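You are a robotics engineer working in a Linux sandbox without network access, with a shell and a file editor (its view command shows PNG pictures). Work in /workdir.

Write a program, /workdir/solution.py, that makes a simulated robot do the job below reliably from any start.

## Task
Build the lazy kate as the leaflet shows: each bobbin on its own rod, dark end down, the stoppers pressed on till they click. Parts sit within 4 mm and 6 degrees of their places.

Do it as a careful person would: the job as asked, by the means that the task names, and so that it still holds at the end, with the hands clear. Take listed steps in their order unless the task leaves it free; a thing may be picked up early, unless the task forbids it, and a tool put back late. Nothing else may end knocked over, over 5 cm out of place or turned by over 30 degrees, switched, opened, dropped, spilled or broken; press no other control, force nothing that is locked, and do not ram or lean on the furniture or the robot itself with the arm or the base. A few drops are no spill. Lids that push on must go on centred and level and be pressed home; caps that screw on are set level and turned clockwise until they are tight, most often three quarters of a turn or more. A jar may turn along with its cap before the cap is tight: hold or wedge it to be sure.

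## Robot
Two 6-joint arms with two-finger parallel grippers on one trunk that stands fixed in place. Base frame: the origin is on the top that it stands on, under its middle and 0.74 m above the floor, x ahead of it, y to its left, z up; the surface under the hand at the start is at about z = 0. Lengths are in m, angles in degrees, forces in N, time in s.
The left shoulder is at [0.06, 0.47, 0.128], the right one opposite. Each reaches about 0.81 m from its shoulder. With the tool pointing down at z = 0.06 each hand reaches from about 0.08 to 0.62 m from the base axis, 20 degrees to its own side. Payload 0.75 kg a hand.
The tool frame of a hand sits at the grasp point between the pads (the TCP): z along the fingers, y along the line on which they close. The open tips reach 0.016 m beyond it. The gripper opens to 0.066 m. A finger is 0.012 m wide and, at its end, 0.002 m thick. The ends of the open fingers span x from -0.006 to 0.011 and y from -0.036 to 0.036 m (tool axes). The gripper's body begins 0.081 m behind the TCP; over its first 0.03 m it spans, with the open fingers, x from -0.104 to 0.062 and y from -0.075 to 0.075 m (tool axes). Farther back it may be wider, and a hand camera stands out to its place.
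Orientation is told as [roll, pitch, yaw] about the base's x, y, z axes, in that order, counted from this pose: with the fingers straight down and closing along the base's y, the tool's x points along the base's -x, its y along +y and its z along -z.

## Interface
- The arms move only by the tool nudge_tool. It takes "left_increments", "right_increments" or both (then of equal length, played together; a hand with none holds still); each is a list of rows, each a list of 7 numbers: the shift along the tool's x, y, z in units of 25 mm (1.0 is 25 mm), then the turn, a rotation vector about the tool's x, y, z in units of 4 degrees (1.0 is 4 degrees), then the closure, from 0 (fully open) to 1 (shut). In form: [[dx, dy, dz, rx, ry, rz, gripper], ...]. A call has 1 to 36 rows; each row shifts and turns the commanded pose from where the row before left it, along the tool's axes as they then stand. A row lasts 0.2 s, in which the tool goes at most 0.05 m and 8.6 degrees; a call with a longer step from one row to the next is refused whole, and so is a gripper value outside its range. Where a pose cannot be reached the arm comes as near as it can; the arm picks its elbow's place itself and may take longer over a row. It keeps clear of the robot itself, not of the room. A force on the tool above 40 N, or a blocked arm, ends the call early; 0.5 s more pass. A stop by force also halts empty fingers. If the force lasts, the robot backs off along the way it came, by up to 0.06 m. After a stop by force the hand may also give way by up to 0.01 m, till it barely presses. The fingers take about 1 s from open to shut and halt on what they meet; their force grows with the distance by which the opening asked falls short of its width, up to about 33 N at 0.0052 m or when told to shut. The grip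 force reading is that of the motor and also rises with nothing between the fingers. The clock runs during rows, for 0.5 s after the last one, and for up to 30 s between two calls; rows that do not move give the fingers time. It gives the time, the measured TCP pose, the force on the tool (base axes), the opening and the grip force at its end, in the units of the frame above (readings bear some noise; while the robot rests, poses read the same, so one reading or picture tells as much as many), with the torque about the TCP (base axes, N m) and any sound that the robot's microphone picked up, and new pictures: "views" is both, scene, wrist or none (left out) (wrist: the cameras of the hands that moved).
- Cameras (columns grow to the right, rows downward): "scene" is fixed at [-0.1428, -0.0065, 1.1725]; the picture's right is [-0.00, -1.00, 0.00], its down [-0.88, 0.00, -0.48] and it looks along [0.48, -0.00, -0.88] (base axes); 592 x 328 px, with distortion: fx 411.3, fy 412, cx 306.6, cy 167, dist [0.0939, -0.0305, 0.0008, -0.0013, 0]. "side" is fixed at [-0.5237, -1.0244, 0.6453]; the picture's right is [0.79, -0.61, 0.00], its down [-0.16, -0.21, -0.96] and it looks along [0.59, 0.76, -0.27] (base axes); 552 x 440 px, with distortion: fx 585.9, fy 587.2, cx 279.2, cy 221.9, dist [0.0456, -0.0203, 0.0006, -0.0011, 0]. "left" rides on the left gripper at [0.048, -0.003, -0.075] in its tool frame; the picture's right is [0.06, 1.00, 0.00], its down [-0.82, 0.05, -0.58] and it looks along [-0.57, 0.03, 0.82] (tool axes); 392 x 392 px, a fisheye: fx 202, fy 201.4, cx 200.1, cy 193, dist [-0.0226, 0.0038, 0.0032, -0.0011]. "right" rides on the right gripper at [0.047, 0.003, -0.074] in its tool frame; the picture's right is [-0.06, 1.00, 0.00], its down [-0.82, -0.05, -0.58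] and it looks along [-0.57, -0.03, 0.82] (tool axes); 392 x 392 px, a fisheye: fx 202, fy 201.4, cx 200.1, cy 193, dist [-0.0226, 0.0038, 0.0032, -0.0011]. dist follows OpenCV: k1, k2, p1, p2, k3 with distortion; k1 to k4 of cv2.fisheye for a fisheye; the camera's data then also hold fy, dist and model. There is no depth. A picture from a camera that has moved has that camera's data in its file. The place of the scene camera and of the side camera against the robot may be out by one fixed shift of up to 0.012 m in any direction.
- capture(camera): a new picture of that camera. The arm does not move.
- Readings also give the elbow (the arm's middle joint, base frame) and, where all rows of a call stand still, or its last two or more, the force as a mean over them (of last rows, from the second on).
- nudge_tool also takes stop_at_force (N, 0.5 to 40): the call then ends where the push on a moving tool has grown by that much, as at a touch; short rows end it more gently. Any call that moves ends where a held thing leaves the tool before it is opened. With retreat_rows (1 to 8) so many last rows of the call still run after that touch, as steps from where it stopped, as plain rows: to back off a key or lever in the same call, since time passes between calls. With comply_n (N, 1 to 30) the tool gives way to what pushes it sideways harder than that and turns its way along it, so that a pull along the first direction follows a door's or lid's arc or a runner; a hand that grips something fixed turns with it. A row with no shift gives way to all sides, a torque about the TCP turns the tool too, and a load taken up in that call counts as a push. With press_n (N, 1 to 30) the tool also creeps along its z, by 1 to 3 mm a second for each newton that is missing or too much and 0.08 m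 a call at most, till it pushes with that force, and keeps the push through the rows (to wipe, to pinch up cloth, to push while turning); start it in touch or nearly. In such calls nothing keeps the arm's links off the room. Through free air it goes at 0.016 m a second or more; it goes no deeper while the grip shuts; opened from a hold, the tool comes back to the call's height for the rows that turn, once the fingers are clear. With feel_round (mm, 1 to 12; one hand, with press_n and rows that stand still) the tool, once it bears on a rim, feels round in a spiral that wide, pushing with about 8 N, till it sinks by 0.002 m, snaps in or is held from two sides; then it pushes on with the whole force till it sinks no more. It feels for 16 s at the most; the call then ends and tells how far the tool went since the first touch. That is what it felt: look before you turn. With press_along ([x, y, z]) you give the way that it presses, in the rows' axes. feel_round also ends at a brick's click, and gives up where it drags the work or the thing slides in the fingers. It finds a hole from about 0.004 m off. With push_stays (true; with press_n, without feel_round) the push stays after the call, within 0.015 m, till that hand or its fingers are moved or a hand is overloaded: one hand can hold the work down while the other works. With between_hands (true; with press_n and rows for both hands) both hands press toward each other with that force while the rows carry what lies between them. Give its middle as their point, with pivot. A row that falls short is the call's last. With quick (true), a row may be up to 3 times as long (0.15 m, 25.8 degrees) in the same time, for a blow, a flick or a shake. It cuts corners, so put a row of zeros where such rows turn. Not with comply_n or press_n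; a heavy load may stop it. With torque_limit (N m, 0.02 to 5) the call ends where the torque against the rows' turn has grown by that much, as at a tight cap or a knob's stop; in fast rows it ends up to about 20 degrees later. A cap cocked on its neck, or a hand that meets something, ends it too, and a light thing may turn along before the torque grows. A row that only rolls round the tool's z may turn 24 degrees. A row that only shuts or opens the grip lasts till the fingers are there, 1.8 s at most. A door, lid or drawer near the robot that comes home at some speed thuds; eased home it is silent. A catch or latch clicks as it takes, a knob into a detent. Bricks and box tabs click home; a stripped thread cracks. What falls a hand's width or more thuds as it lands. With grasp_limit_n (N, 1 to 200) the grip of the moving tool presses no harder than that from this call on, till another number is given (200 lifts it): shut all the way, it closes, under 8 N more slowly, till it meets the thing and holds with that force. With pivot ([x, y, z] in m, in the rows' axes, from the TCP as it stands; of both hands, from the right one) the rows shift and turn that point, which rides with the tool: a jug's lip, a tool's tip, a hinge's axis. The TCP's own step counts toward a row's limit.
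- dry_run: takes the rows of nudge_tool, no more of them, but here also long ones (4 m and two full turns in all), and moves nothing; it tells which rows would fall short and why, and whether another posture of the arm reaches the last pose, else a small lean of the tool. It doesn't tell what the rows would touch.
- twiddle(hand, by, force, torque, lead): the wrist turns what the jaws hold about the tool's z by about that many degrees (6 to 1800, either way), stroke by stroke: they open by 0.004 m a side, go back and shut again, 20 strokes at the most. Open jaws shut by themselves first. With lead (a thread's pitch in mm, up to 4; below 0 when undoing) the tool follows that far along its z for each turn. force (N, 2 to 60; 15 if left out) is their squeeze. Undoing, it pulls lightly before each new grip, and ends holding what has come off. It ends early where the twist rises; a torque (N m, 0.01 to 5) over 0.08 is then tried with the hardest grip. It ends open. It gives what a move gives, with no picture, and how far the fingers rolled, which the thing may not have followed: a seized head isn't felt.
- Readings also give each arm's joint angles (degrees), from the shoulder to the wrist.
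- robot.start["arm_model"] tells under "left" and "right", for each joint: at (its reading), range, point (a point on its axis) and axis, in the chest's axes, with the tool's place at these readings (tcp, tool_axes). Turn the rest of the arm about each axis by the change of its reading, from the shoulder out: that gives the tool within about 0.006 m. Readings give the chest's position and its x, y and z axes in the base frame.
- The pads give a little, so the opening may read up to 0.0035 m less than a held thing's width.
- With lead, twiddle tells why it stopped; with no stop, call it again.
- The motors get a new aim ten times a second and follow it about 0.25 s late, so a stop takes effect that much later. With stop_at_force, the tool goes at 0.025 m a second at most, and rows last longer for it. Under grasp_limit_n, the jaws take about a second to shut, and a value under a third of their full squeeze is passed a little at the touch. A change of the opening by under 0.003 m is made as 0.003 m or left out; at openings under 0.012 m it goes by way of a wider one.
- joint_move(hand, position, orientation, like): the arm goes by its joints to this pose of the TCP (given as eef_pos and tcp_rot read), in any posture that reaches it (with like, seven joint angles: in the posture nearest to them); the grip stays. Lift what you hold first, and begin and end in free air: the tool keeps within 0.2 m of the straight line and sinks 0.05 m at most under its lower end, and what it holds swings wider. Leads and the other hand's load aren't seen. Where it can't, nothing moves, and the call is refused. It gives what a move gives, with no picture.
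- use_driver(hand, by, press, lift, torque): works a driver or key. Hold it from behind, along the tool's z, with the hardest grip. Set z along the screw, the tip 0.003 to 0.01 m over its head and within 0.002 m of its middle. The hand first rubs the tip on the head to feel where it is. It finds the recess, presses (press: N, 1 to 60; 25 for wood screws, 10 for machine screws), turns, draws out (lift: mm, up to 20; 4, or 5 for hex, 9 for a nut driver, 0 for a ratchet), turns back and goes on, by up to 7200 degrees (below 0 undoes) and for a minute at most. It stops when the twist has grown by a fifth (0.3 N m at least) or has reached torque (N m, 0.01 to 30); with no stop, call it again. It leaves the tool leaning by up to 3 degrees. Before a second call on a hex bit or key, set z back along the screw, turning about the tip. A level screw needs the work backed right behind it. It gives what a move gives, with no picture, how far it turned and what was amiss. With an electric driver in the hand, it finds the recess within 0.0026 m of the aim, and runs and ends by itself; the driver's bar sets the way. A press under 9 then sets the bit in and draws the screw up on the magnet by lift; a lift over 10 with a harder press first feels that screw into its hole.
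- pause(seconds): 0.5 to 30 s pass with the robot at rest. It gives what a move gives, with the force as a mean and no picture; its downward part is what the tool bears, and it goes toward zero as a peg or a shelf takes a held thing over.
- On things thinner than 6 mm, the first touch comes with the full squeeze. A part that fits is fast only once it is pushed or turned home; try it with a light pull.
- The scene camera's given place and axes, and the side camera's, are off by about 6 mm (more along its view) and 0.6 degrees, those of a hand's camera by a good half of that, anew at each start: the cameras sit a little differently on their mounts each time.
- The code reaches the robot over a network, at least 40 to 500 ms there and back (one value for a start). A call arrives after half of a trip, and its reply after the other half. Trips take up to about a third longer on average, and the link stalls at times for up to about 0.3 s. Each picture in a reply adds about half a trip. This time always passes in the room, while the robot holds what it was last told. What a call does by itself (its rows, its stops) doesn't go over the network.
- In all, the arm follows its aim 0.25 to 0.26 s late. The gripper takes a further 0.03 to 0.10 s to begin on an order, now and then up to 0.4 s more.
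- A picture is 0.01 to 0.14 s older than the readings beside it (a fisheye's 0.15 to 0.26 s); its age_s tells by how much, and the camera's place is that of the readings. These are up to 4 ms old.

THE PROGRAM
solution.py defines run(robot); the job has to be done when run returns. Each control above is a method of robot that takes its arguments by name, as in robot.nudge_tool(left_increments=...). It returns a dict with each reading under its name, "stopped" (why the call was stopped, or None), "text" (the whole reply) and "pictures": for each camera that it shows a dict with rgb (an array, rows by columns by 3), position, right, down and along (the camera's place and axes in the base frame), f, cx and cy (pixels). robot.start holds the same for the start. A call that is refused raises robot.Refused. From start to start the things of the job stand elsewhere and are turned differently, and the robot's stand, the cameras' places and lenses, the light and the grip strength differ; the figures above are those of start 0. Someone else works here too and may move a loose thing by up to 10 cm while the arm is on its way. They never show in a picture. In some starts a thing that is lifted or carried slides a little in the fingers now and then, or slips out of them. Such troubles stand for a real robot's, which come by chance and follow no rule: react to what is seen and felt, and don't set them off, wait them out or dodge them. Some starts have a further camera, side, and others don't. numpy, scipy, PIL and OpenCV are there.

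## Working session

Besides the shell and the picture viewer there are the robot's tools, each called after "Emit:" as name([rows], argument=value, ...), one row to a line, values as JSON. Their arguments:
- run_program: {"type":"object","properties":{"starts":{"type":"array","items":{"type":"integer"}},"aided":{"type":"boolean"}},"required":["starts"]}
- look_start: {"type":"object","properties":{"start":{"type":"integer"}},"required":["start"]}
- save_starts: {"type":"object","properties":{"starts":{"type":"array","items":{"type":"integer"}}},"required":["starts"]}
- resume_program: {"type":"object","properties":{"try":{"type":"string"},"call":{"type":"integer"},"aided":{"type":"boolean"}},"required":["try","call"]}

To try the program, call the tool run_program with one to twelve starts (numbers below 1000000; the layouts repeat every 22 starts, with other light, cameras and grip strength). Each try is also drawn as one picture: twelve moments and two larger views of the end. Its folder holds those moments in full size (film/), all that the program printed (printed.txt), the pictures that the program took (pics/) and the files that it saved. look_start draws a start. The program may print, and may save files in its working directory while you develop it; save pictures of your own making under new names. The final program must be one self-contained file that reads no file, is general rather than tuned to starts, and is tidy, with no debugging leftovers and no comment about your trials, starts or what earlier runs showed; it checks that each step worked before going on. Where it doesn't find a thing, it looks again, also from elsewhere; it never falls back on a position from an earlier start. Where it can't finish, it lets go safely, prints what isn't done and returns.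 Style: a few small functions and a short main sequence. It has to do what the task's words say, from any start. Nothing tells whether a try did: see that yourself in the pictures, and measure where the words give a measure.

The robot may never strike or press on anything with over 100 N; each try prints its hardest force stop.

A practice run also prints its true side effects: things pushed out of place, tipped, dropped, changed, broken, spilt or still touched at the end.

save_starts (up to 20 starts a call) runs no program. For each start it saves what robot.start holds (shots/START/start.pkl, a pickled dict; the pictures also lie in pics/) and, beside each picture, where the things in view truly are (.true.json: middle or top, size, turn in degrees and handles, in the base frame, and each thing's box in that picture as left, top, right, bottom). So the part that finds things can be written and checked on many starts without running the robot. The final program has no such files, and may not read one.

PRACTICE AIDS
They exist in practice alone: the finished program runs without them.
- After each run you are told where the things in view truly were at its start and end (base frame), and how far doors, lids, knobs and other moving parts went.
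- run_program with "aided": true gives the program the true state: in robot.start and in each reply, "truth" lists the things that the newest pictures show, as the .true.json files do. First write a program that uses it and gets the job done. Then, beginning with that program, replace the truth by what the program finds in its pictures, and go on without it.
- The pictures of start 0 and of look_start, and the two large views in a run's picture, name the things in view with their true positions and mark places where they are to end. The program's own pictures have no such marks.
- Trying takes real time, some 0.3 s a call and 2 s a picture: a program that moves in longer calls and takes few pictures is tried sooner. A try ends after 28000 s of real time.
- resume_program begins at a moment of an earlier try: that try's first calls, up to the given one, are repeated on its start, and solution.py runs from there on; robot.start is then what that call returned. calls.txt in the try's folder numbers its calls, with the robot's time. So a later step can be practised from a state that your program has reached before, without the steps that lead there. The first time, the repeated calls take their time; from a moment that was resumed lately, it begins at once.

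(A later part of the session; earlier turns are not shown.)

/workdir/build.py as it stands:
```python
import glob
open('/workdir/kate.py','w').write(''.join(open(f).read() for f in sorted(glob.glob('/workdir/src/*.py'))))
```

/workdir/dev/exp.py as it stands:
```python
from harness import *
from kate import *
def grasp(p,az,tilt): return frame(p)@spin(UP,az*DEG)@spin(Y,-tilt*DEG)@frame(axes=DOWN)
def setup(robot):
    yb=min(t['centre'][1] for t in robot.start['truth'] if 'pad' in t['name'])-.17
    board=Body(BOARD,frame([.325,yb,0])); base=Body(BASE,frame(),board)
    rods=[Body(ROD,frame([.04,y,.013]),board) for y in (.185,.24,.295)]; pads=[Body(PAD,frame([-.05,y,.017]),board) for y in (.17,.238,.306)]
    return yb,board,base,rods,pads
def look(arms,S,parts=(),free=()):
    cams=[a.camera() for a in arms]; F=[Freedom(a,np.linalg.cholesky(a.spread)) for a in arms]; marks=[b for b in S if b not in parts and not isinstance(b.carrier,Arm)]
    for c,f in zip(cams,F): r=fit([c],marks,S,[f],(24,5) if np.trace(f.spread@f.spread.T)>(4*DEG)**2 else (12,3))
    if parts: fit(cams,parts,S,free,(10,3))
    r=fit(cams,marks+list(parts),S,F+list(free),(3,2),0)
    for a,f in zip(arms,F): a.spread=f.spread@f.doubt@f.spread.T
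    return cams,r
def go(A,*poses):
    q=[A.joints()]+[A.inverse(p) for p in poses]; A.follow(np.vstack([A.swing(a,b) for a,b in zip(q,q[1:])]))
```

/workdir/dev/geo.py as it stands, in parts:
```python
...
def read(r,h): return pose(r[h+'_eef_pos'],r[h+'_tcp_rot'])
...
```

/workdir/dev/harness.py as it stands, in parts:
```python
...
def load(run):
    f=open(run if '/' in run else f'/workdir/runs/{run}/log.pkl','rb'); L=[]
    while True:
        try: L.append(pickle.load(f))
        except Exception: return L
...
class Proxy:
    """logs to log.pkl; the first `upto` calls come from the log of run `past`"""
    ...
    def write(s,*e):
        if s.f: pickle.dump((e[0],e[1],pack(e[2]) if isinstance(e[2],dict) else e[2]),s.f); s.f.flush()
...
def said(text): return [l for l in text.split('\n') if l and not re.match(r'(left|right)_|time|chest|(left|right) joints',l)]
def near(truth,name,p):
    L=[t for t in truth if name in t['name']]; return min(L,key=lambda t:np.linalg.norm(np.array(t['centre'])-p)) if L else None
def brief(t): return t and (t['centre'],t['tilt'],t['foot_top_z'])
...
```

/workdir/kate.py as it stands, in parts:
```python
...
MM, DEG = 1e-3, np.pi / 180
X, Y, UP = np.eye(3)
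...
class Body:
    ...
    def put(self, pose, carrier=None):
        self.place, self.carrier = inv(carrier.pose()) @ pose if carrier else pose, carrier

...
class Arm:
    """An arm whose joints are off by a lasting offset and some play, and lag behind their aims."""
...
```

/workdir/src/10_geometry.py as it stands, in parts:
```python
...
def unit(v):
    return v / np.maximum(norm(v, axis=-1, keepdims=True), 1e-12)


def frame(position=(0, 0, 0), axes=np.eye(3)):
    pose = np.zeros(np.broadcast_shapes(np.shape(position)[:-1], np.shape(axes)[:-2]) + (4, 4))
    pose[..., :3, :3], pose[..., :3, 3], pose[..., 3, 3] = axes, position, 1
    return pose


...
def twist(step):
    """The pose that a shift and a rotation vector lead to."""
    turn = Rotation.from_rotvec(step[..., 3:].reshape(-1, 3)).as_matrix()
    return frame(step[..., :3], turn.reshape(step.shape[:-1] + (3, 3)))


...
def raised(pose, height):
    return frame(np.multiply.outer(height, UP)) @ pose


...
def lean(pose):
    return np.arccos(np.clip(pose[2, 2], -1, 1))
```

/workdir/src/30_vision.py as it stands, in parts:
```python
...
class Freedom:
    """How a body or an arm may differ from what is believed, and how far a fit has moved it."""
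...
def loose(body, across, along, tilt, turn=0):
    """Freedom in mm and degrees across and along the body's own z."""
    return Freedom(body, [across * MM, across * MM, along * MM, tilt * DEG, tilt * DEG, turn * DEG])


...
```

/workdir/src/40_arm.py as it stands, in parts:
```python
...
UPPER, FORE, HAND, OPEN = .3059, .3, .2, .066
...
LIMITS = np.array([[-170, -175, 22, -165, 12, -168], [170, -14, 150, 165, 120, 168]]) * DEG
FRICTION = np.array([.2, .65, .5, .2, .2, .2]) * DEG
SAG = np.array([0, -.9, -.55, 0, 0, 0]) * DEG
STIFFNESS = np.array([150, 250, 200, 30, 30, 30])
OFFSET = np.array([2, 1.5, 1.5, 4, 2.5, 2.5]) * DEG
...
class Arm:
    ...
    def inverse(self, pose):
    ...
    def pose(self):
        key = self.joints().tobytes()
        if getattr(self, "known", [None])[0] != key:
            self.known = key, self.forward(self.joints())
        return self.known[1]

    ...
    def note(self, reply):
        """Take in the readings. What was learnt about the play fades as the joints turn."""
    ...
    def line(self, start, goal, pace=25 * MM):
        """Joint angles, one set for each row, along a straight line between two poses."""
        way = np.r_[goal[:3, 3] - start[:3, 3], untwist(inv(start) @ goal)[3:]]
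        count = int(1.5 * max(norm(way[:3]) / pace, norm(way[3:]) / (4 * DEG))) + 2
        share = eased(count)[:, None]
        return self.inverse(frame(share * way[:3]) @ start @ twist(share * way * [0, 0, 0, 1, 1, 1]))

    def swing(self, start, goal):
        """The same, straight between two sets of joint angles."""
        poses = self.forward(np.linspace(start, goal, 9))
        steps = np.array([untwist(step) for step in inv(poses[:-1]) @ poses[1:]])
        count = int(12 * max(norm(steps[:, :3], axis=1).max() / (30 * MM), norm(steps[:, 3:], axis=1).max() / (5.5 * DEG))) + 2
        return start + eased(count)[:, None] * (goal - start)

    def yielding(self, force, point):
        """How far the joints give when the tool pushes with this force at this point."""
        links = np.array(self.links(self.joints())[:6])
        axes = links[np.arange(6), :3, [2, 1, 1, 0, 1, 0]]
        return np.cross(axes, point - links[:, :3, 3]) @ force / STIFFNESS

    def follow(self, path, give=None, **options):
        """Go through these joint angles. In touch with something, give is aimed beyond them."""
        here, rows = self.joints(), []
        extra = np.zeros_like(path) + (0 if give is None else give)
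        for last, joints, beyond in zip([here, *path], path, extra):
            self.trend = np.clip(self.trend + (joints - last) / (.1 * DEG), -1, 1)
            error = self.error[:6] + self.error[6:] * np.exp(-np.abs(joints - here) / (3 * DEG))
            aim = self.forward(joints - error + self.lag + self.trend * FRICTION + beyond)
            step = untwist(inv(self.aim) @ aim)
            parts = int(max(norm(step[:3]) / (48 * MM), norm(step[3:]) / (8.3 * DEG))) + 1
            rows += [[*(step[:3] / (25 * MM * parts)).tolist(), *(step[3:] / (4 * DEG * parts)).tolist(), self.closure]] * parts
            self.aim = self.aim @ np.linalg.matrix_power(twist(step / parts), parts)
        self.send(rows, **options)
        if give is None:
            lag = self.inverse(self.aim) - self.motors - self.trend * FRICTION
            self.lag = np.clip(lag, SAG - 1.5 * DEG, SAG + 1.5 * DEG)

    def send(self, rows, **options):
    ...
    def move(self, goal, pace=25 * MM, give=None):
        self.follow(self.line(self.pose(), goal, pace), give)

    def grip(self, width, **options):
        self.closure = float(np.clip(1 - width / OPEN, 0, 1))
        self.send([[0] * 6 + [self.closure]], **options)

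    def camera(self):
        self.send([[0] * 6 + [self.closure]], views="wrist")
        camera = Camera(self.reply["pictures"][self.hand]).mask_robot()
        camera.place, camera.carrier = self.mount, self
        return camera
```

```bash
cd /workdir; cat > dev/t10.py <<'EOF'
from exp import *
np.set_printoptions(precision=2,suppress=True,linewidth=200)
D=pickle.load(open('/workdir/runs/012_start7/press.pkl','rb'))
E=[];T=[]
for links,e,F,M in D:
    links=np.array(links); axes=links[np.arange(6),:3,[2,1,1,0,1,0]]; p=links[6,:3,3]
    tau=-(np.cross(axes,p-links[:6,:3,3])@F+axes@np.array(M)); print(e/DEG,tau); E.append(e); T.append(tau)
E=np.array(E);T=np.array(T)
for j in range(6): k=np.polyfit(E[:,j],T[:,j],1); print(j,k,-k[1]/k[0]/DEG,np.std(np.polyval(k,E[:,j])-T[:,j]))
robot=Proxy(None,'012_start7'); A=Arm(robot,'left'); C=A.aim
prev=None
for nm,k,r in load('012_start7')[2:58]:
    for row in k['left_increments']: C=C@twist(np.r_[np.array(row[:3])*.025,np.array(row[3:6])*4*DEG])
    A.note(r); c=A.inverse(C)/DEG; q=A.motors/DEG
    if prev: print(len(k['left_increments']),'dc',c-prev[0],'dq',q-prev[1],'e',c-q)
    prev=c,q
EOF
cd dev; python3 t10.py
```

```text
[ 0.26  0.01  0.11 -0.89 -0.24  0.64] [ 0.56  4.54  2.7  -0.36  0.12  0.02]
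[ 0.26  0.56  0.47 -0.63 -0.24  0.41] [ 0.59  7.15  4.   -0.59  0.1   0.01]
[ 0.19  0.95  0.69 -0.95  0.24  0.16] [ 0.48  8.73  5.42 -0.89  0.26 -0.02]
[ 0.29  1.39  1.16 -1.41  0.19  0.44] [ 0.74 11.89  8.21 -1.31  0.6  -0.  ]
[ 0.18  2.04  1.75 -1.11  0.49 -0.08] [ 0.28 13.15  9.72 -1.51  0.85  0.07]
[ 1.03  1.93  1.66 -0.98  0.65  0.56] [ 0.83 10.76  9.03 -1.35  1.28  0.1 ]
[ 0.77  2.06  2.13 -1.5   1.25  0.57] [ 1.55 13.25 12.99 -2.01  2.24  0.12]
[ 0.17  2.55  2.37 -1.51  0.46 -0.43] [-0.14 16.64 14.41 -2.45  1.27  0.06]
[ 0.13  1.45  1.2  -0.74  0.1  -0.14] [-0.04 10.94  8.87 -1.47  0.59  0.05]
[ 0.24  0.22  0.15 -0.27 -0.46 -0.02] [ 0.24  5.1   2.59 -0.37 -0.26  0.05]
0 [66.77  0.1 ] -0.08287526799946247 0.316431270663174
1 [249.2    4.49] -1.0334242127606492 0.8792650836320017
2 [287.04   1.94] -0.3870334502508185 0.6460645251546525
3 [79.06  0.15] -0.10817673409735792 0.39168734750462425
4 [81.07  0.36] -0.25559443438725427 0.1832848325603154
5 [0.02 0.04] -139.4830631460143 0.04241387931725609
1 dc [0. 0. 0. 0. 0. 0.] dq [-0.22 -0.06  0.11  0.04 -0.02 -0.13] e [-0.16 -0.63 -0.32  0.22 -0.33 -0.16]
20 dc [ -9.86  39.88  -9.83  28.03 -38.73 -20.32] dq [ -9.91  39.51 -10.15  28.06 -38.75 -20.3 ] e [-0.11 -0.26 -0.    0.2  -0.3  -0.18]
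1 dc [0. 0. 0. 0. 0. 0.] dq [ 0.02  0.    0.08  0.02 -0.13  0.03] e [-0.13 -0.26 -0.08  0.17 -0.17 -0.21]
7 dc [ 2.17 -2.22 -1.23 -1.21  0.04  2.29] dq [ 1.83 -0.93 -0.5  -0.89  0.05  1.76] e [ 0.21 -1.56 -0.81 -0.14 -0.18  0.32]
1 dc [0. 0. 0. 0. 0. 0.] dq [ 0.02 -0.07  0.05  0.03 -0.14 -0.01] e [ 0.19 -1.49 -0.86 -0.17 -0.04  0.32]
2 dc [0.19 0.03 1.16 0.42 0.21 0.3 ] dq [ 0.18 -0.05  0.68  0.3   0.06  0.32] e [ 0.21 -1.41 -0.38 -0.04  0.11  0.3 ]
1 dc [0. 0. 0. 0. 0. 0.] dq [ 0.07 -0.07  0.07 -0.31 -0.1   0.24] e [ 0.14 -1.34 -0.45  0.27  0.21  0.06]
3 dc [ 0.07  0.65 -1.37 -0.07  0.05 -0.39] dq [ 0.1   0.04 -1.02 -0.47  0.3   0.22] e [ 0.11 -0.73 -0.79  0.67 -0.04 -0.55]
1 dc [0. 0. 0. 0. 0. 0.] dq [ 0.06 -0.03 -0.02 -0.18 -0.08  0.21] e [ 0.05 -0.7  -0.77  0.85  0.04 -0.76]
2 dc [-0.59  0.86  0.63  0.43 -0.02 -0.32] dq [-0.41  0.21  0.41  1.59 -0.05 -1.71] e [-0.13 -0.04 -0.55 -0.31  0.06  0.63]
1 dc [0. 0. 0. 0. 0. 0.] dq [ 0.02 -0.01  0.07  0.   -0.12  0.06] e [-0.15 -0.03 -0.62 -0.31  0.19  0.57]
2 dc [ 0.46  0.12 -0.84 -1.29  0.09  1.44] dq [ 0.01  0.2  -0.32 -1.07  0.09  1.26] e [ 0.3  -0.11 -1.14 -0.53  0.18  0.75]
1 dc [0. 0. 0. 0. 0. 0.] dq [ 0.03  0.01 -0.03 -0.08 -0.02  0.02] e [ 0.27 -0.12 -1.11 -0.45  0.2   0.73]
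2 dc [ 0.21 -0.68  0.04  0.64  0.17 -0.67] dq [ 0.3   0.03 -0.27 -0.29  0.27  0.48] e [ 0.18 -0.83 -0.8   0.47  0.09 -0.42]
1 dc [0. 0. 0. 0. 0. 0.] dq [ 0.01 -0.   -0.06 -0.06  0.04  0.08] e [ 0.17 -0.83 -0.74  0.54  0.05 -0.5 ]
3 dc [ 0.48 -0.85  1.68  0.49 -1.27 -0.16] dq [ 0.37 -0.03  0.66  0.46 -0.43 -0.49] e [ 0.28 -1.65  0.28  0.58 -0.78 -0.17]
1 dc [0. 0. 0. 0. 0. 0.] dq [ 0.01 -0.02  0.01 -0.02  0.01  0.02] e [ 0.27 -1.62  0.27  0.59 -0.79 -0.19]
2 dc [ 0.17 -0.1   0.16  0.05 -0.46  0.67] dq [ 0.16 -0.33  0.54  0.11 -0.71  0.43] e [ 0.28 -1.4  -0.11  0.53 -0.54  0.05]
1 dc [0. 0. 0. 0. 0. 0.] dq [ 0.04 -0.03  0.02 -0.04 -0.02  0.06] e [ 0.24 -1.37 -0.12  0.57 -0.53 -0.01]
2 dc [ 0.05  1.48 -1.39 -0.24  0.59 -0.4 ] dq [ 0.16  0.32 -0.65  0.41  0.02 -0.5 ] e [ 0.12 -0.2  -0.86 -0.08  0.05  0.09]
1 dc [0. 0. 0. 0. 0. 0.] dq [ 0.03 -0.04  0.06  0.1  -0.15 -0.01] e [ 0.1  -0.17 -0.91 -0.18  0.19  0.1 ]
3 dc [-1.34  0.06  0.46  0.14  0.57 -0.82] dq [-1.02  0.12 -0.11  0.02  0.53 -0.87] e [-0.22 -0.22 -0.34 -0.06  0.24  0.16]
1 dc [0. 0. 0. 0. 0. 0.] dq [-0.    0.08 -0.   -0.33  0.32  0.28] e [-0.21 -0.3  -0.34  0.27 -0.08 -0.12]
2 dc [ 0.4  -0.85  0.84  0.   -0.17  0.37] dq [ 0.01 -0.05  0.52 -0.04 -0.1   0.26] e [ 0.17 -1.1  -0.02  0.31 -0.15 -0.  ]
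1 dc [0. 0. 0. 0. 0. 0.] dq [ 0.02  0.02  0.03  0.11 -0.    0.05] e [ 0.15 -1.11 -0.05  0.2  -0.15 -0.05]
3 dc [ 0.26 -0.61 -1.32  0.15 -0.09 -0.24] dq [ 0.22 -0.12 -0.64  0.4  -0.01 -0.6 ] e [ 0.19 -1.61 -0.73 -0.04 -0.23  0.3 ]
1 dc [0. 0. 0. 0. 0. 0.] dq [ 0.01 -0.04 -0.06 -0.18  0.02  0.05] e [ 0.18 -1.56 -0.68  0.13 -0.25  0.26]
5 dc [-1.72 -0.07  2.15  1.03 -0.11 -1.98] dq [-1.43 -0.07  1.58  1.08 -0.26 -1.74] e [-0.12 -1.56 -0.11  0.08 -0.11  0.01]
1 dc [0. 0. 0. 0. 0. 0.] dq [-0.01 -0.02  0.03  0.01  0.   -0.02] e [-0.1  -1.54 -0.14  0.07 -0.11  0.03]
3 dc [ 0.62  0.23 -1.35  0.11  0.46 -0.12] dq [ 0.45 -0.07 -0.79 -0.49  0.19  0.68] e [ 0.06 -1.24 -0.7   0.68  0.16 -0.76]
1 dc [0. 0. 0. 0. 0. 0.] dq [-0.02  0.02 -0.15 -0.02  0.23 -0.09] e [ 0.08 -1.26 -0.55  0.69 -0.07 -0.67]
3 dc [-0.53  0.44  1.45  0.56 -0.34 -0.79] dq [-0.33 -0.02  1.13  1.15 -0.32 -1.38] e [-0.13 -0.79 -0.22  0.11 -0.08 -0.08]
1 dc [0. 0. 0. 0. 0. 0.] dq [-0.04  0.    0.03 -0.37 -0.02  0.21] e [-0.09 -0.8  -0.25  0.48 -0.07 -0.29]
3 dc [-0.39  0.98 -1.56 -0.18  0.28  0.05] dq [-0.25  0.34 -0.81  0.15 -0.01 -0.15] e [-0.23 -0.15 -1.    0.15  0.22 -0.09]
1 dc [0. 0. 0. 0. 0. 0.] dq [-0.01  0.02 -0.05 -0.02  0.03  0.02] e [-0.22 -0.18 -0.95  0.17  0.19 -0.11]
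2 dc [ 0.13 -1.03  1.27 -0.01  0.21  0.03] dq [-0.11  0.03  0.46  0.23  0.39 -0.21] e [ 0.03 -1.24 -0.13 -0.06  0.01  0.12]
1 dc [0. 0. 0. 0. 0. 0.] dq [-0.01 -0.04  0.05  0.01 -0.   -0.02] e [ 0.03 -1.2  -0.18 -0.08  0.01  0.14]
2 dc [ 0.4  -0.54 -1.18 -0.62 -0.5   0.6 ] dq [-0.   -0.17 -0.63 -0.38  0.04  0.24] e [ 0.43 -1.58 -0.73 -0.31 -0.52  0.5 ]
1 dc [0. 0. 0. 0. 0. 0.] dq [ 0.01 -0.05  0.    0.07 -0.04 -0.11] e [ 0.43 -1.53 -0.73 -0.38 -0.47  0.61]
3 dc [ 0.48 -0.33  1.95  0.09 -0.56  0.23] dq [ 0.88 -0.48  1.28 -0.7  -0.79  0.94] e [ 0.03 -1.38 -0.06  0.42 -0.24 -0.1 ]
1 dc [0. 0. 0. 0. 0. 0.] dq [ 0.02 -0.01  0.01 -0.01 -0.02  0.02] e [ 0.01 -1.37 -0.07  0.42 -0.23 -0.12]
2 dc [-0.77  1.18 -1.26  1.03  0.47 -0.88] dq [-0.49  0.06 -0.74  0.75  0.32 -0.48] e [-0.26 -0.25 -0.6   0.7  -0.08 -0.51]
1 dc [0. 0. 0. 0. 0. 0.] dq [-0.06  0.02 -0.06 -0.02  0.07 -0.01] e [-0.2  -0.27 -0.53  0.72 -0.15 -0.5 ]
3 dc [ 0.52  0.4   1.39 -0.42 -0.41  0.1 ] dq [ 0.06  0.44  0.96  0.77 -0.27 -0.88] e [ 0.26 -0.31 -0.09 -0.48 -0.29  0.48]
1 dc [0. 0. 0. 0. 0. 0.] dq [ 0.12  0.01  0.11 -0.04 -0.05  0.01] e [ 0.14 -0.32 -0.2  -0.43 -0.24  0.47]
4 dc [ 0.59  0.19 -2.38 -1.64  0.58  2.1 ] dq [ 0.52  0.17 -2.23 -2.84  0.84  3.46] e [ 0.21 -0.3  -0.34  0.76 -0.5  -0.9 ]
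1 dc [0. 0. 0. 0. 0. 0.] dq [-0.02  0.04 -0.07  0.03  0.1  -0.1 ] e [ 0.23 -0.33 -0.27  0.73 -0.59 -0.79]
2 dc [-0.02 -0.24  1.73  1.79 -0.98 -2.08] dq [ 0.03  0.01  1.46  2.24 -1.23 -2.65] e [ 0.18 -0.58 -0.    0.28 -0.35 -0.22]
1 dc [0. 0. 0. 0. 0. 0.] dq [ 0.04 -0.02  0.07 -0.02 -0.12  0.09] e [ 0.14 -0.56 -0.07  0.3  -0.23 -0.31]
3 dc [-0.18 -0.23 -1.63 -1.28  0.92  1.5 ] dq [-0.    0.01 -0.76 -0.51  0.61  0.57] e [-0.03 -0.79 -0.94 -0.47  0.08  0.62]
1 dc [0. 0. 0. 0. 0. 0.] dq [ 0.01  0.01 -0.08 -0.07  0.05  0.09] e [-0.04 -0.81 -0.86 -0.4   0.04  0.53]
1 dc [0. 0. 0. 0. 0. 0.] dq [-0.04  0.04 -0.12 -0.33  0.02  0.2 ] e [ 0.   -0.85 -0.75 -0.08  0.02  0.32]
7 dc [  1.66  15.8   -3.96  11.44  -9.7  -12.4 ] dq [  1.48  15.06  -3.76  11.24  -9.59 -12.02] e [ 0.18 -0.11 -0.95  0.12 -0.1  -0.06]
2 dc [ 0.08  0.26 -0.01  0.2   0.62 -0.28] dq [ 0.1   0.41 -0.18  0.28  0.34 -0.24] e [ 0.16 -0.26 -0.78  0.04  0.18 -0.1 ]
2 dc [-0.    0.56  1.32  0.86 -0.75 -1.09] dq [-0.11  0.29  0.43  1.79 -0.33 -1.82] e [ 0.26  0.01  0.11 -0.89 -0.24  0.64]
```

```bash
cd /workdir; python3 - <<'EOF'
s=open('src/40_arm.py').read()
s=s.replace("[.2, .65, .5, .2, .2, .2]","[.15, .6, .33, .15, .15, .15]").replace("[0, -.9, -.55, 0, 0, 0]","[0, -.85, -.43, 0, -.1, 0]").replace("[150, 250, 200, 30, 30, 30]","[110, 250, 280, 80, 85, 30]")
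s=s.replace("""        self.send(rows, **options)
        if give is None:
            lag = self.inverse(self.aim) - self.motors - self.trend * FRICTION
            self.lag = np.clip(lag, SAG - 1.5 * DEG, SAG + 1.5 * DEG)
""","""        self.send(rows, **options)
""")
s=s.replace('''    def grip(self, width''','''    def run_up(self, goal):
        """A way to back off upward from the goal in which every joint turns."""
        way = self.inverse(raised(goal, 15 * MM)) - self.inverse(goal)
        return np.where(way < 0, -1, 1) * np.maximum(np.abs(way), 1.2 * DEG)

    def descend(self, goal, run_up):
        """Come down on the goal with each joint turning the same way as ever, which is repeatable."""
        start, above = raised(self.pose(), 8 * MM), raised(goal, 12 * MM)
        turning = self.inverse(above) + run_up
        self.follow(np.vstack([self.line(self.pose(), start), self.swing(self.inverse(start), turning), [turning],
                               np.linspace(turning, self.inverse(above), 5), self.line(above, goal, 4 * MM)]))

    def grip(self, width''')
open('src/40_arm.py','w').write(s)
EOF
python3 build.py; cat >> dev/exp.py <<'EOF'
def held(b): return Freedom(b,b.spread)
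def pick(A,S,b,G,w,limit=200,lift=.04):
    A.closure=1-w/OPEN; P=G@frame((0,0,-.05))
    go(A,raised(P,.07),P); look([A],S,[b],[loose(b,1,.3,.3)]); rel=inv(b.pose())@G
    A.move(b.pose()@rel); C=b.pose()@rel
    for i in range(2):
        look([A],S,[b],[loose(b,1,.3,.3)]); e=(b.pose()@rel-A.pose())[:3,3]; print(' pick err',e*1e3)
        if norm(e)<.0015: break
        C=frame(e*.8)@C; A.move(C)
    A.grip(0,grasp_limit_n=limit); b.put(b.pose(),A); print(' width',A.width)
    A.move(raised(A.pose(),lift),.01); print(' lifted',A.force)
def inhand(b,A,k=1):
    R=b.place[:3,:3].T; L=np.zeros((6,5)); L[:3,:3]=R*[2*MM*k,.5*MM,2*MM*k]
    for j,(ax,s) in enumerate([(Y,2*DEG*k),(unit(np.cross(Y,b.place[:3,2])),.7*DEG)]):
        w=R@ax*s; L[3:,3+j]=w; L[:3,3+j]=np.cross(inv(b.place)[:3,3],w)
    return Freedom(b,L)
def aligned(A,b,target):
    """tool pose that puts the held body on target with least turn"""
    P=b.pose(); w=np.cross(P[:3,2],target[:3,2]); return frame(target[:3,3])@twist(np.r_[0,0,0,w])@frame(-P[:3,3])@A.pose()
EOF
cat > solution.py <<'EOF'
import sys; sys.path.insert(0,'/workdir/dev')
from exp import *
def run(robot):
    robot=Proxy(robot); rng=np.random.default_rng(0)
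    yb,board,base,rods,pads=setup(robot); S=[board,base]+rods+pads
    L=Arm(robot,'left'); R=Arm(robot,'right')
    go(L,grasp([.22,yb+.2,.25],-25,25)); look([L],S)
    go(R,grasp([.24,yb-.2,.19],60,20)); look([R],S)
    b=rods[0]; pick(L,S,b,grasp(b.pose()[:3,3]+(0,0,.055),-5,45)@frame((-.003,0,-.004)),.03)
    T=base.pose()@frame((0,-.085,.039))
    G=grasp(T[:3,3]+(0,0,.055+.025),-35,45)
    go(L,raised(L.pose(),.1),raised(G,.1),G); look([L,R],S,[b],[inhand(b,L)])
    run_up=L.run_up(G); fix=np.zeros(3)
    def err(): return (inv(T)@b.pose())[:3,3]
    for i in range(3):
        L.descend(frame(fix)@aligned(L,b,raised(T,.008)),run_up); r=look([L,R],S,[b],[inhand(b,L,.5)])[1]
        print('hover',err()*1e3,lean(b.pose())/DEG,r); fix-=(err()-(0,0,.008))*.8
    for i,rad in enumerate([0,2.5,2.5,2,2,2,1.5,1.5,1.5,1.5,1,1,1,1,.5,.5,0]):
        a=rng.uniform(0,6.3); off=np.array([np.cos(a),np.sin(a),0])*rad*MM
        L.descend(frame(fix+off)@aligned(L,b,raised(T,-.005)),run_up); r=look([L,R],S,[b],[inhand(b,L,.5)])[1]
        print('land',off*1e3,err()*1e3,round(lean(b.pose())/DEG,1),L.force,near(robot.truth,'rod',T[:3,3])['foot_top_z'][0],said(L.heard))
        L.move(raised(L.pose(),.008))
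    for i in range(4):
        L.descend(frame(fix)@aligned(L,b,raised(T,-.005)),run_up); look([L,R],S,[b],[inhand(b,L,.5)]); print('land',err()*1e3)
        if err()[2]<-.002: break
        fix-=err()*[.7,.7,0]
    else: return
    for F in (1,1,3,6,10,15,20):
        L.move(raised(L.pose(),-.006 if F<3 else -.002),give=L.yielding(-UP*F,b.pose()[:3,3])); look([L,R],S,[b],[inhand(b,L,.5)])
        print(F,err()*1e3,round(lean(b.pose())/DEG,1),L.force,brief(near(robot.truth,'rod',T[:3,3])),said(L.heard))
    L.move(L.pose()); L.move(raised(L.pose(),.008)); look([L,R],S,[b],[inhand(b,L,.5)]); print('pull',err()*1e3,L.force)
    L.move(raised(L.pose(),-.008)); L.grip(.03); L.move(L.pose()@frame((0,0,-.05))); L.camera(); print(brief(near(robot.truth,'rod',T[:3,3])))
EOF
```

```text
(no output)
```

Emit:
run_program(starts=[1], aided=true)

```text
start 1: the program ran to its end; ended at 228 s after 136 calls; force stops 0; side effects: none; picture: runs/013_start1/film.png
truly, at the start (base frame, m): steel rod middle [0.365, 0.255, 0.088], turned -90.0 degrees; felt brake pad middle [0.275, 0.24, 0.021], turned -90.0 degrees; spinning bobbin middle [0.336, -0.258, 0.059], turned 51.0 degrees; steel rod middle [0.365, 0.31, 0.088], turned -90.0 degrees; felt brake pad middle [0.275, 0.308, 0.021], turned -90.0 degrees; spinning bobbin middle [0.223, -0.082, 0.059], turned 11.0 degrees; steel rod middle [0.365, 0.365, 0.088], turned -90.0 degrees; felt brake pad middle [0.275, 0.376, 0.021], turned -90.0 degrees; spinning bobbin middle [0.421, -0.085, 0.059], turned 88.0 degrees; wooden stopper middle [0.134, 0.159, 0.013], turned 68.0 degrees; wooden stopper middle [0.146, 0.035, 0.013], turned -14.0 degrees; wooden stopper middle [0.3, -0.106, 0.022], turned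 107.0 degrees; napkin basket middle [0.32, -0.56, 0.025], turned -90.0 degrees; yellow t-shirt middle [0.324, 0.734, 0.039], its own corners (two of the hem, then the upper outer ends) [[0.265, 0.728, 0.006], [0.306, 0.733, 0.005], [0.361, 0.636, 0.005], [0.278, 0.81, 0.005]], the middle of its top edge [0.417, 0.727, 0.005], 20% lying open; shirt basket middle [0.32, 0.732, 0.025], turned -90.0 degrees; snap tube middle [0.77, 0.515, 0.326], turned -153.0 degrees
truly, at the end (base frame, m): steel rod middle [0.328, -0.019, 0.092], turned -119.0 degrees; felt brake pad middle [0.275, 0.24, 0.021], turned -90.0 degrees; spinning bobbin middle [0.336, -0.258, 0.059], turned 51.0 degrees; steel rod middle [0.365, 0.31, 0.088], turned -90.0 degrees; felt brake pad middle [0.275, 0.308, 0.021], turned -90.0 degrees; spinning bobbin middle [0.223, -0.082, 0.059], turned 11.0 degrees; steel rod middle [0.365, 0.365, 0.088], turned -90.0 degrees; felt brake pad middle [0.275, 0.376, 0.021], turned -90.0 degrees; spinning bobbin middle [0.421, -0.085, 0.059], turned 88.0 degrees; wooden stopper middle [0.134, 0.159, 0.013], turned 68.0 degrees; wooden stopper middle [0.146, 0.035, 0.013], turned -14.0 degrees; wooden stopper middle [0.3, -0.106, 0.022], turned 107.0 degrees; lazy kate base middle [0.325, 0.069, 0.024], turned -90.0 degrees; lazy kate board middle [0.325, 0.07, 0.016], turned -90.0 degrees; leaflet middle [0.52, 0.07, 0.473], turned -91.0 degrees; weaving frame board middle [0.195, 0.07, -0.287], turned -90.0 degrees
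 pick err [ 0.3 -2.5  0.9]
 pick err [-1.   3.7 -2. ]
 width 0.0068
 lifted [ 0.5  0.3 -3.7]
hover [-0.6 -0.4  6.1] 0.43749744946840197 (626, np.float32(0.6445113))
hover [-1.5  0.1  6.9] 0.19180986255212715 (647, np.float32(0.65155786))
hover [0.8 0.1 9.1] 0.4571878515432252 (644, np.float32(0.64958596))
land [-0. -0.  0.] [ 2.  -1.3  0.7] 0.5 [0.  0.6 8. ] 0.039 []
land [-0.3  2.5  0. ] [-0.4  0.7 -3.1] 0.9 [-1.  -1.1  0.9] 0.034 []
land [2.4 0.6 0. ] [ 5.  -0.9  1. ] 2.3 [-1.3  2.5  6.6] 0.039 []
land [2.  0.2 0. ] [ 4.4 -0.7  0.5] 0.8 [-0.6  1.6  7.3] 0.039 []
land [ 0.8 -1.8  0. ] [ 3.  -3.5  0.6] 0.8 [-0.9  0.6  7.1] 0.039 []
land [ 1.7 -1.   0. ] [ 3.9 -2.5  0.6] 0.2 [-0.6  0.3  7.5] 0.039 []
land [-1.2 -0.9  0. ] [-0.1 -0.2 -5.4] 0.6 [0.4 0.3 2.2] 0.033 []
land [-0.2 -1.5  0. ] [ 1.9 -4.1  0.5] 1.2 [-0.9  1.4  6.6] 0.039 []
land [-1.4 -0.4  0. ] [-0.8  0.2 -3.8] 1.2 [ 0.2 -0.3  2.1] 0.033 []
land [ 1.4 -0.6  0. ] [ 3.9 -2.5  0.9] 1.4 [-1.8  1.2  8.1] 0.039 []
land [ 0.4 -0.9  0. ] [ 2.3 -3.5  0.5] 0.2 [0.  1.  7.4] 0.039 []
land [1. 0. 0.] [ 2.1 -1.7  0.8] 0.2 [-1.1  0.4  7.9] 0.039 []
land [ 0.6 -0.8  0. ] [ 3.5 -2.2  0.4] 0.6 [0.4 0.7 7.1] 0.039 []
land [1.  0.2 0. ] [ 3.7 -2.   0.6] 0.3 [-1.2  1.3  7.1] 0.039 []
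land [-0.1 -0.5  0. ] [ 0.4 -0.5 -0.4] 2.3 [-0.6  2.4  7.4] 0.038 []
land [0.2 0.4 0. ] [-0.4  0.5 -6.1] 0.5 [-0.1 -0.6  1.2] 0.032 []
land [ 0. -0.  0.] [ 1.2 -3.7  0.5] 1.0 [-0.8  1.8  7.5] 0.039 []
land [ 0.6 -0.7 -0.5]
land [-0.1  0.  -1.7]
land [ 0.9 -2.7  0.6]
land [-0.9  0.8 -3.2]
1 [ -0.8   0.6 -12.3] 0.4 [ 1.1 -0.8  1. ] ([0.325, -0.014, 0.1], 1, [0.025, 0.175]) []
1 [ -0.4  -0.  -20.1] 0.5 [-0.1  0.6  5.6] ([0.325, -0.015, 0.092], 1, [0.017, 0.167]) []
3 [ -0.1  -0.3 -21.3] 0.3 [-0.1  3.6  9.9] ([0.326, -0.017, 0.092], 1, [0.017, 0.167]) []
6 [ -0.    0.1 -21.1] 2.2 [-2.1  2.9 13.1] ([0.327, -0.018, 0.092], 3, [0.017, 0.167]) []
10 [ -0.1   0.2 -21.1] 2.8 [-0.8  3.8 16.5] ([0.328, -0.018, 0.092], 3, [0.017, 0.167]) []
15 [ -0.3   0.3 -21.4] 2.9 [-1.2  5.2 20.3] ([0.328, -0.018, 0.092], 3, [0.017, 0.167]) []
20 [ -1.2   1.  -27.4] 2.6 [-0.2  0.4 21.5] ([0.327, -0.017, 0.092], 2, [0.017, 0.167]) []
pull [ -1.    1.  -28.1] [ 1.2 -1.3 -3.1]
([0.328, -0.019, 0.092], 4, [0.017, 0.167])
```

```bash
cd /workdir; head -24 runs/013_start1/printed.txt
```

```text
 pick err [ 0.3 -2.5  0.9]
 pick err [-1.   3.7 -2. ]
 width 0.0068
 lifted [ 0.5  0.3 -3.7]
hover [-0.6 -0.4  6.1] 0.43749744946840197 (626, np.float32(0.6445113))
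hover [-1.5  0.1  6.9] 0.19180986255212715 (647, np.float32(0.65155786))
hover [0.8 0.1 9.1] 0.4571878515432252 (644, np.float32(0.64958596))
land [-0. -0.  0.] [ 2.  -1.3  0.7] 0.5 [0.  0.6 8. ] 0.039 []
land [-0.3  2.5  0. ] [-0.4  0.7 -3.1] 0.9 [-1.  -1.1  0.9] 0.034 []
land [2.4 0.6 0. ] [ 5.  -0.9  1. ] 2.3 [-1.3  2.5  6.6] 0.039 []
land [2.  0.2 0. ] [ 4.4 -0.7  0.5] 0.8 [-0.6  1.6  7.3] 0.039 []
land [ 0.8 -1.8  0. ] [ 3.  -3.5  0.6] 0.8 [-0.9  0.6  7.1] 0.039 []
land [ 1.7 -1.   0. ] [ 3.9 -2.5  0.6] 0.2 [-0.6  0.3  7.5] 0.039 []
land [-1.2 -0.9  0. ] [-0.1 -0.2 -5.4] 0.6 [0.4 0.3 2.2] 0.033 []
land [-0.2 -1.5  0. ] [ 1.9 -4.1  0.5] 1.2 [-0.9  1.4  6.6] 0.039 []
land [-1.4 -0.4  0. ] [-0.8  0.2 -3.8] 1.2 [ 0.2 -0.3  2.1] 0.033 []
land [ 1.4 -0.6  0. ] [ 3.9 -2.5  0.9] 1.4 [-1.8  1.2  8.1] 0.039 []
land [ 0.4 -0.9  0. ] [ 2.3 -3.5  0.5] 0.2 [0.  1.  7.4] 0.039 []
land [1. 0. 0.] [ 2.1 -1.7  0.8] 0.2 [-1.1  0.4  7.9] 0.039 []
land [ 0.6 -0.8  0. ] [ 3.5 -2.2  0.4] 0.6 [0.4 0.7 7.1] 0.039 []
land [1.  0.2 0. ] [ 3.7 -2.   0.6] 0.3 [-1.2  1.3  7.1] 0.039 []
land [-0.1 -0.5  0. ] [ 0.4 -0.5 -0.4] 2.3 [-0.6  2.4  7.4] 0.038 []
land [0.2 0.4 0. ] [-0.4  0.5 -6.1] 0.5 [-0.1 -0.6  1.2] 0.032 []
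land [ 0. -0.  0.] [ 1.2 -3.7  0.5] 1.0 [-0.8  1.8  7.5] 0.039 []
```

```bash
cd /workdir; ls; wc -l src/*.py dev/*.py
```

```text
__pycache__
build.py
dev
kate.py
pics
runs
sheet.py
shots
solution.py
src
start0
tile.py
up.py
v
   63 src/10_geometry.py
  121 src/20_shapes.py
  150 src/30_vision.py
  168 src/40_arm.py
   85 dev/arm.py
   58 dev/cal.py
  153 dev/eng.py
   36 dev/exp.py
   55 dev/geo.py
   63 dev/harness.py
   12 dev/lg.py
    6 dev/parts.py
   13 dev/plot.py
   17 dev/t1.py
   16 dev/t10.py
   19 dev/t2.py
   19 dev/t3.py
   50 dev/t4.py
   23 dev/t5.py
   12 dev/t6.py
   19 dev/t7.py
   19 dev/t8.py
   10 dev/t9.py
 1187 total
```

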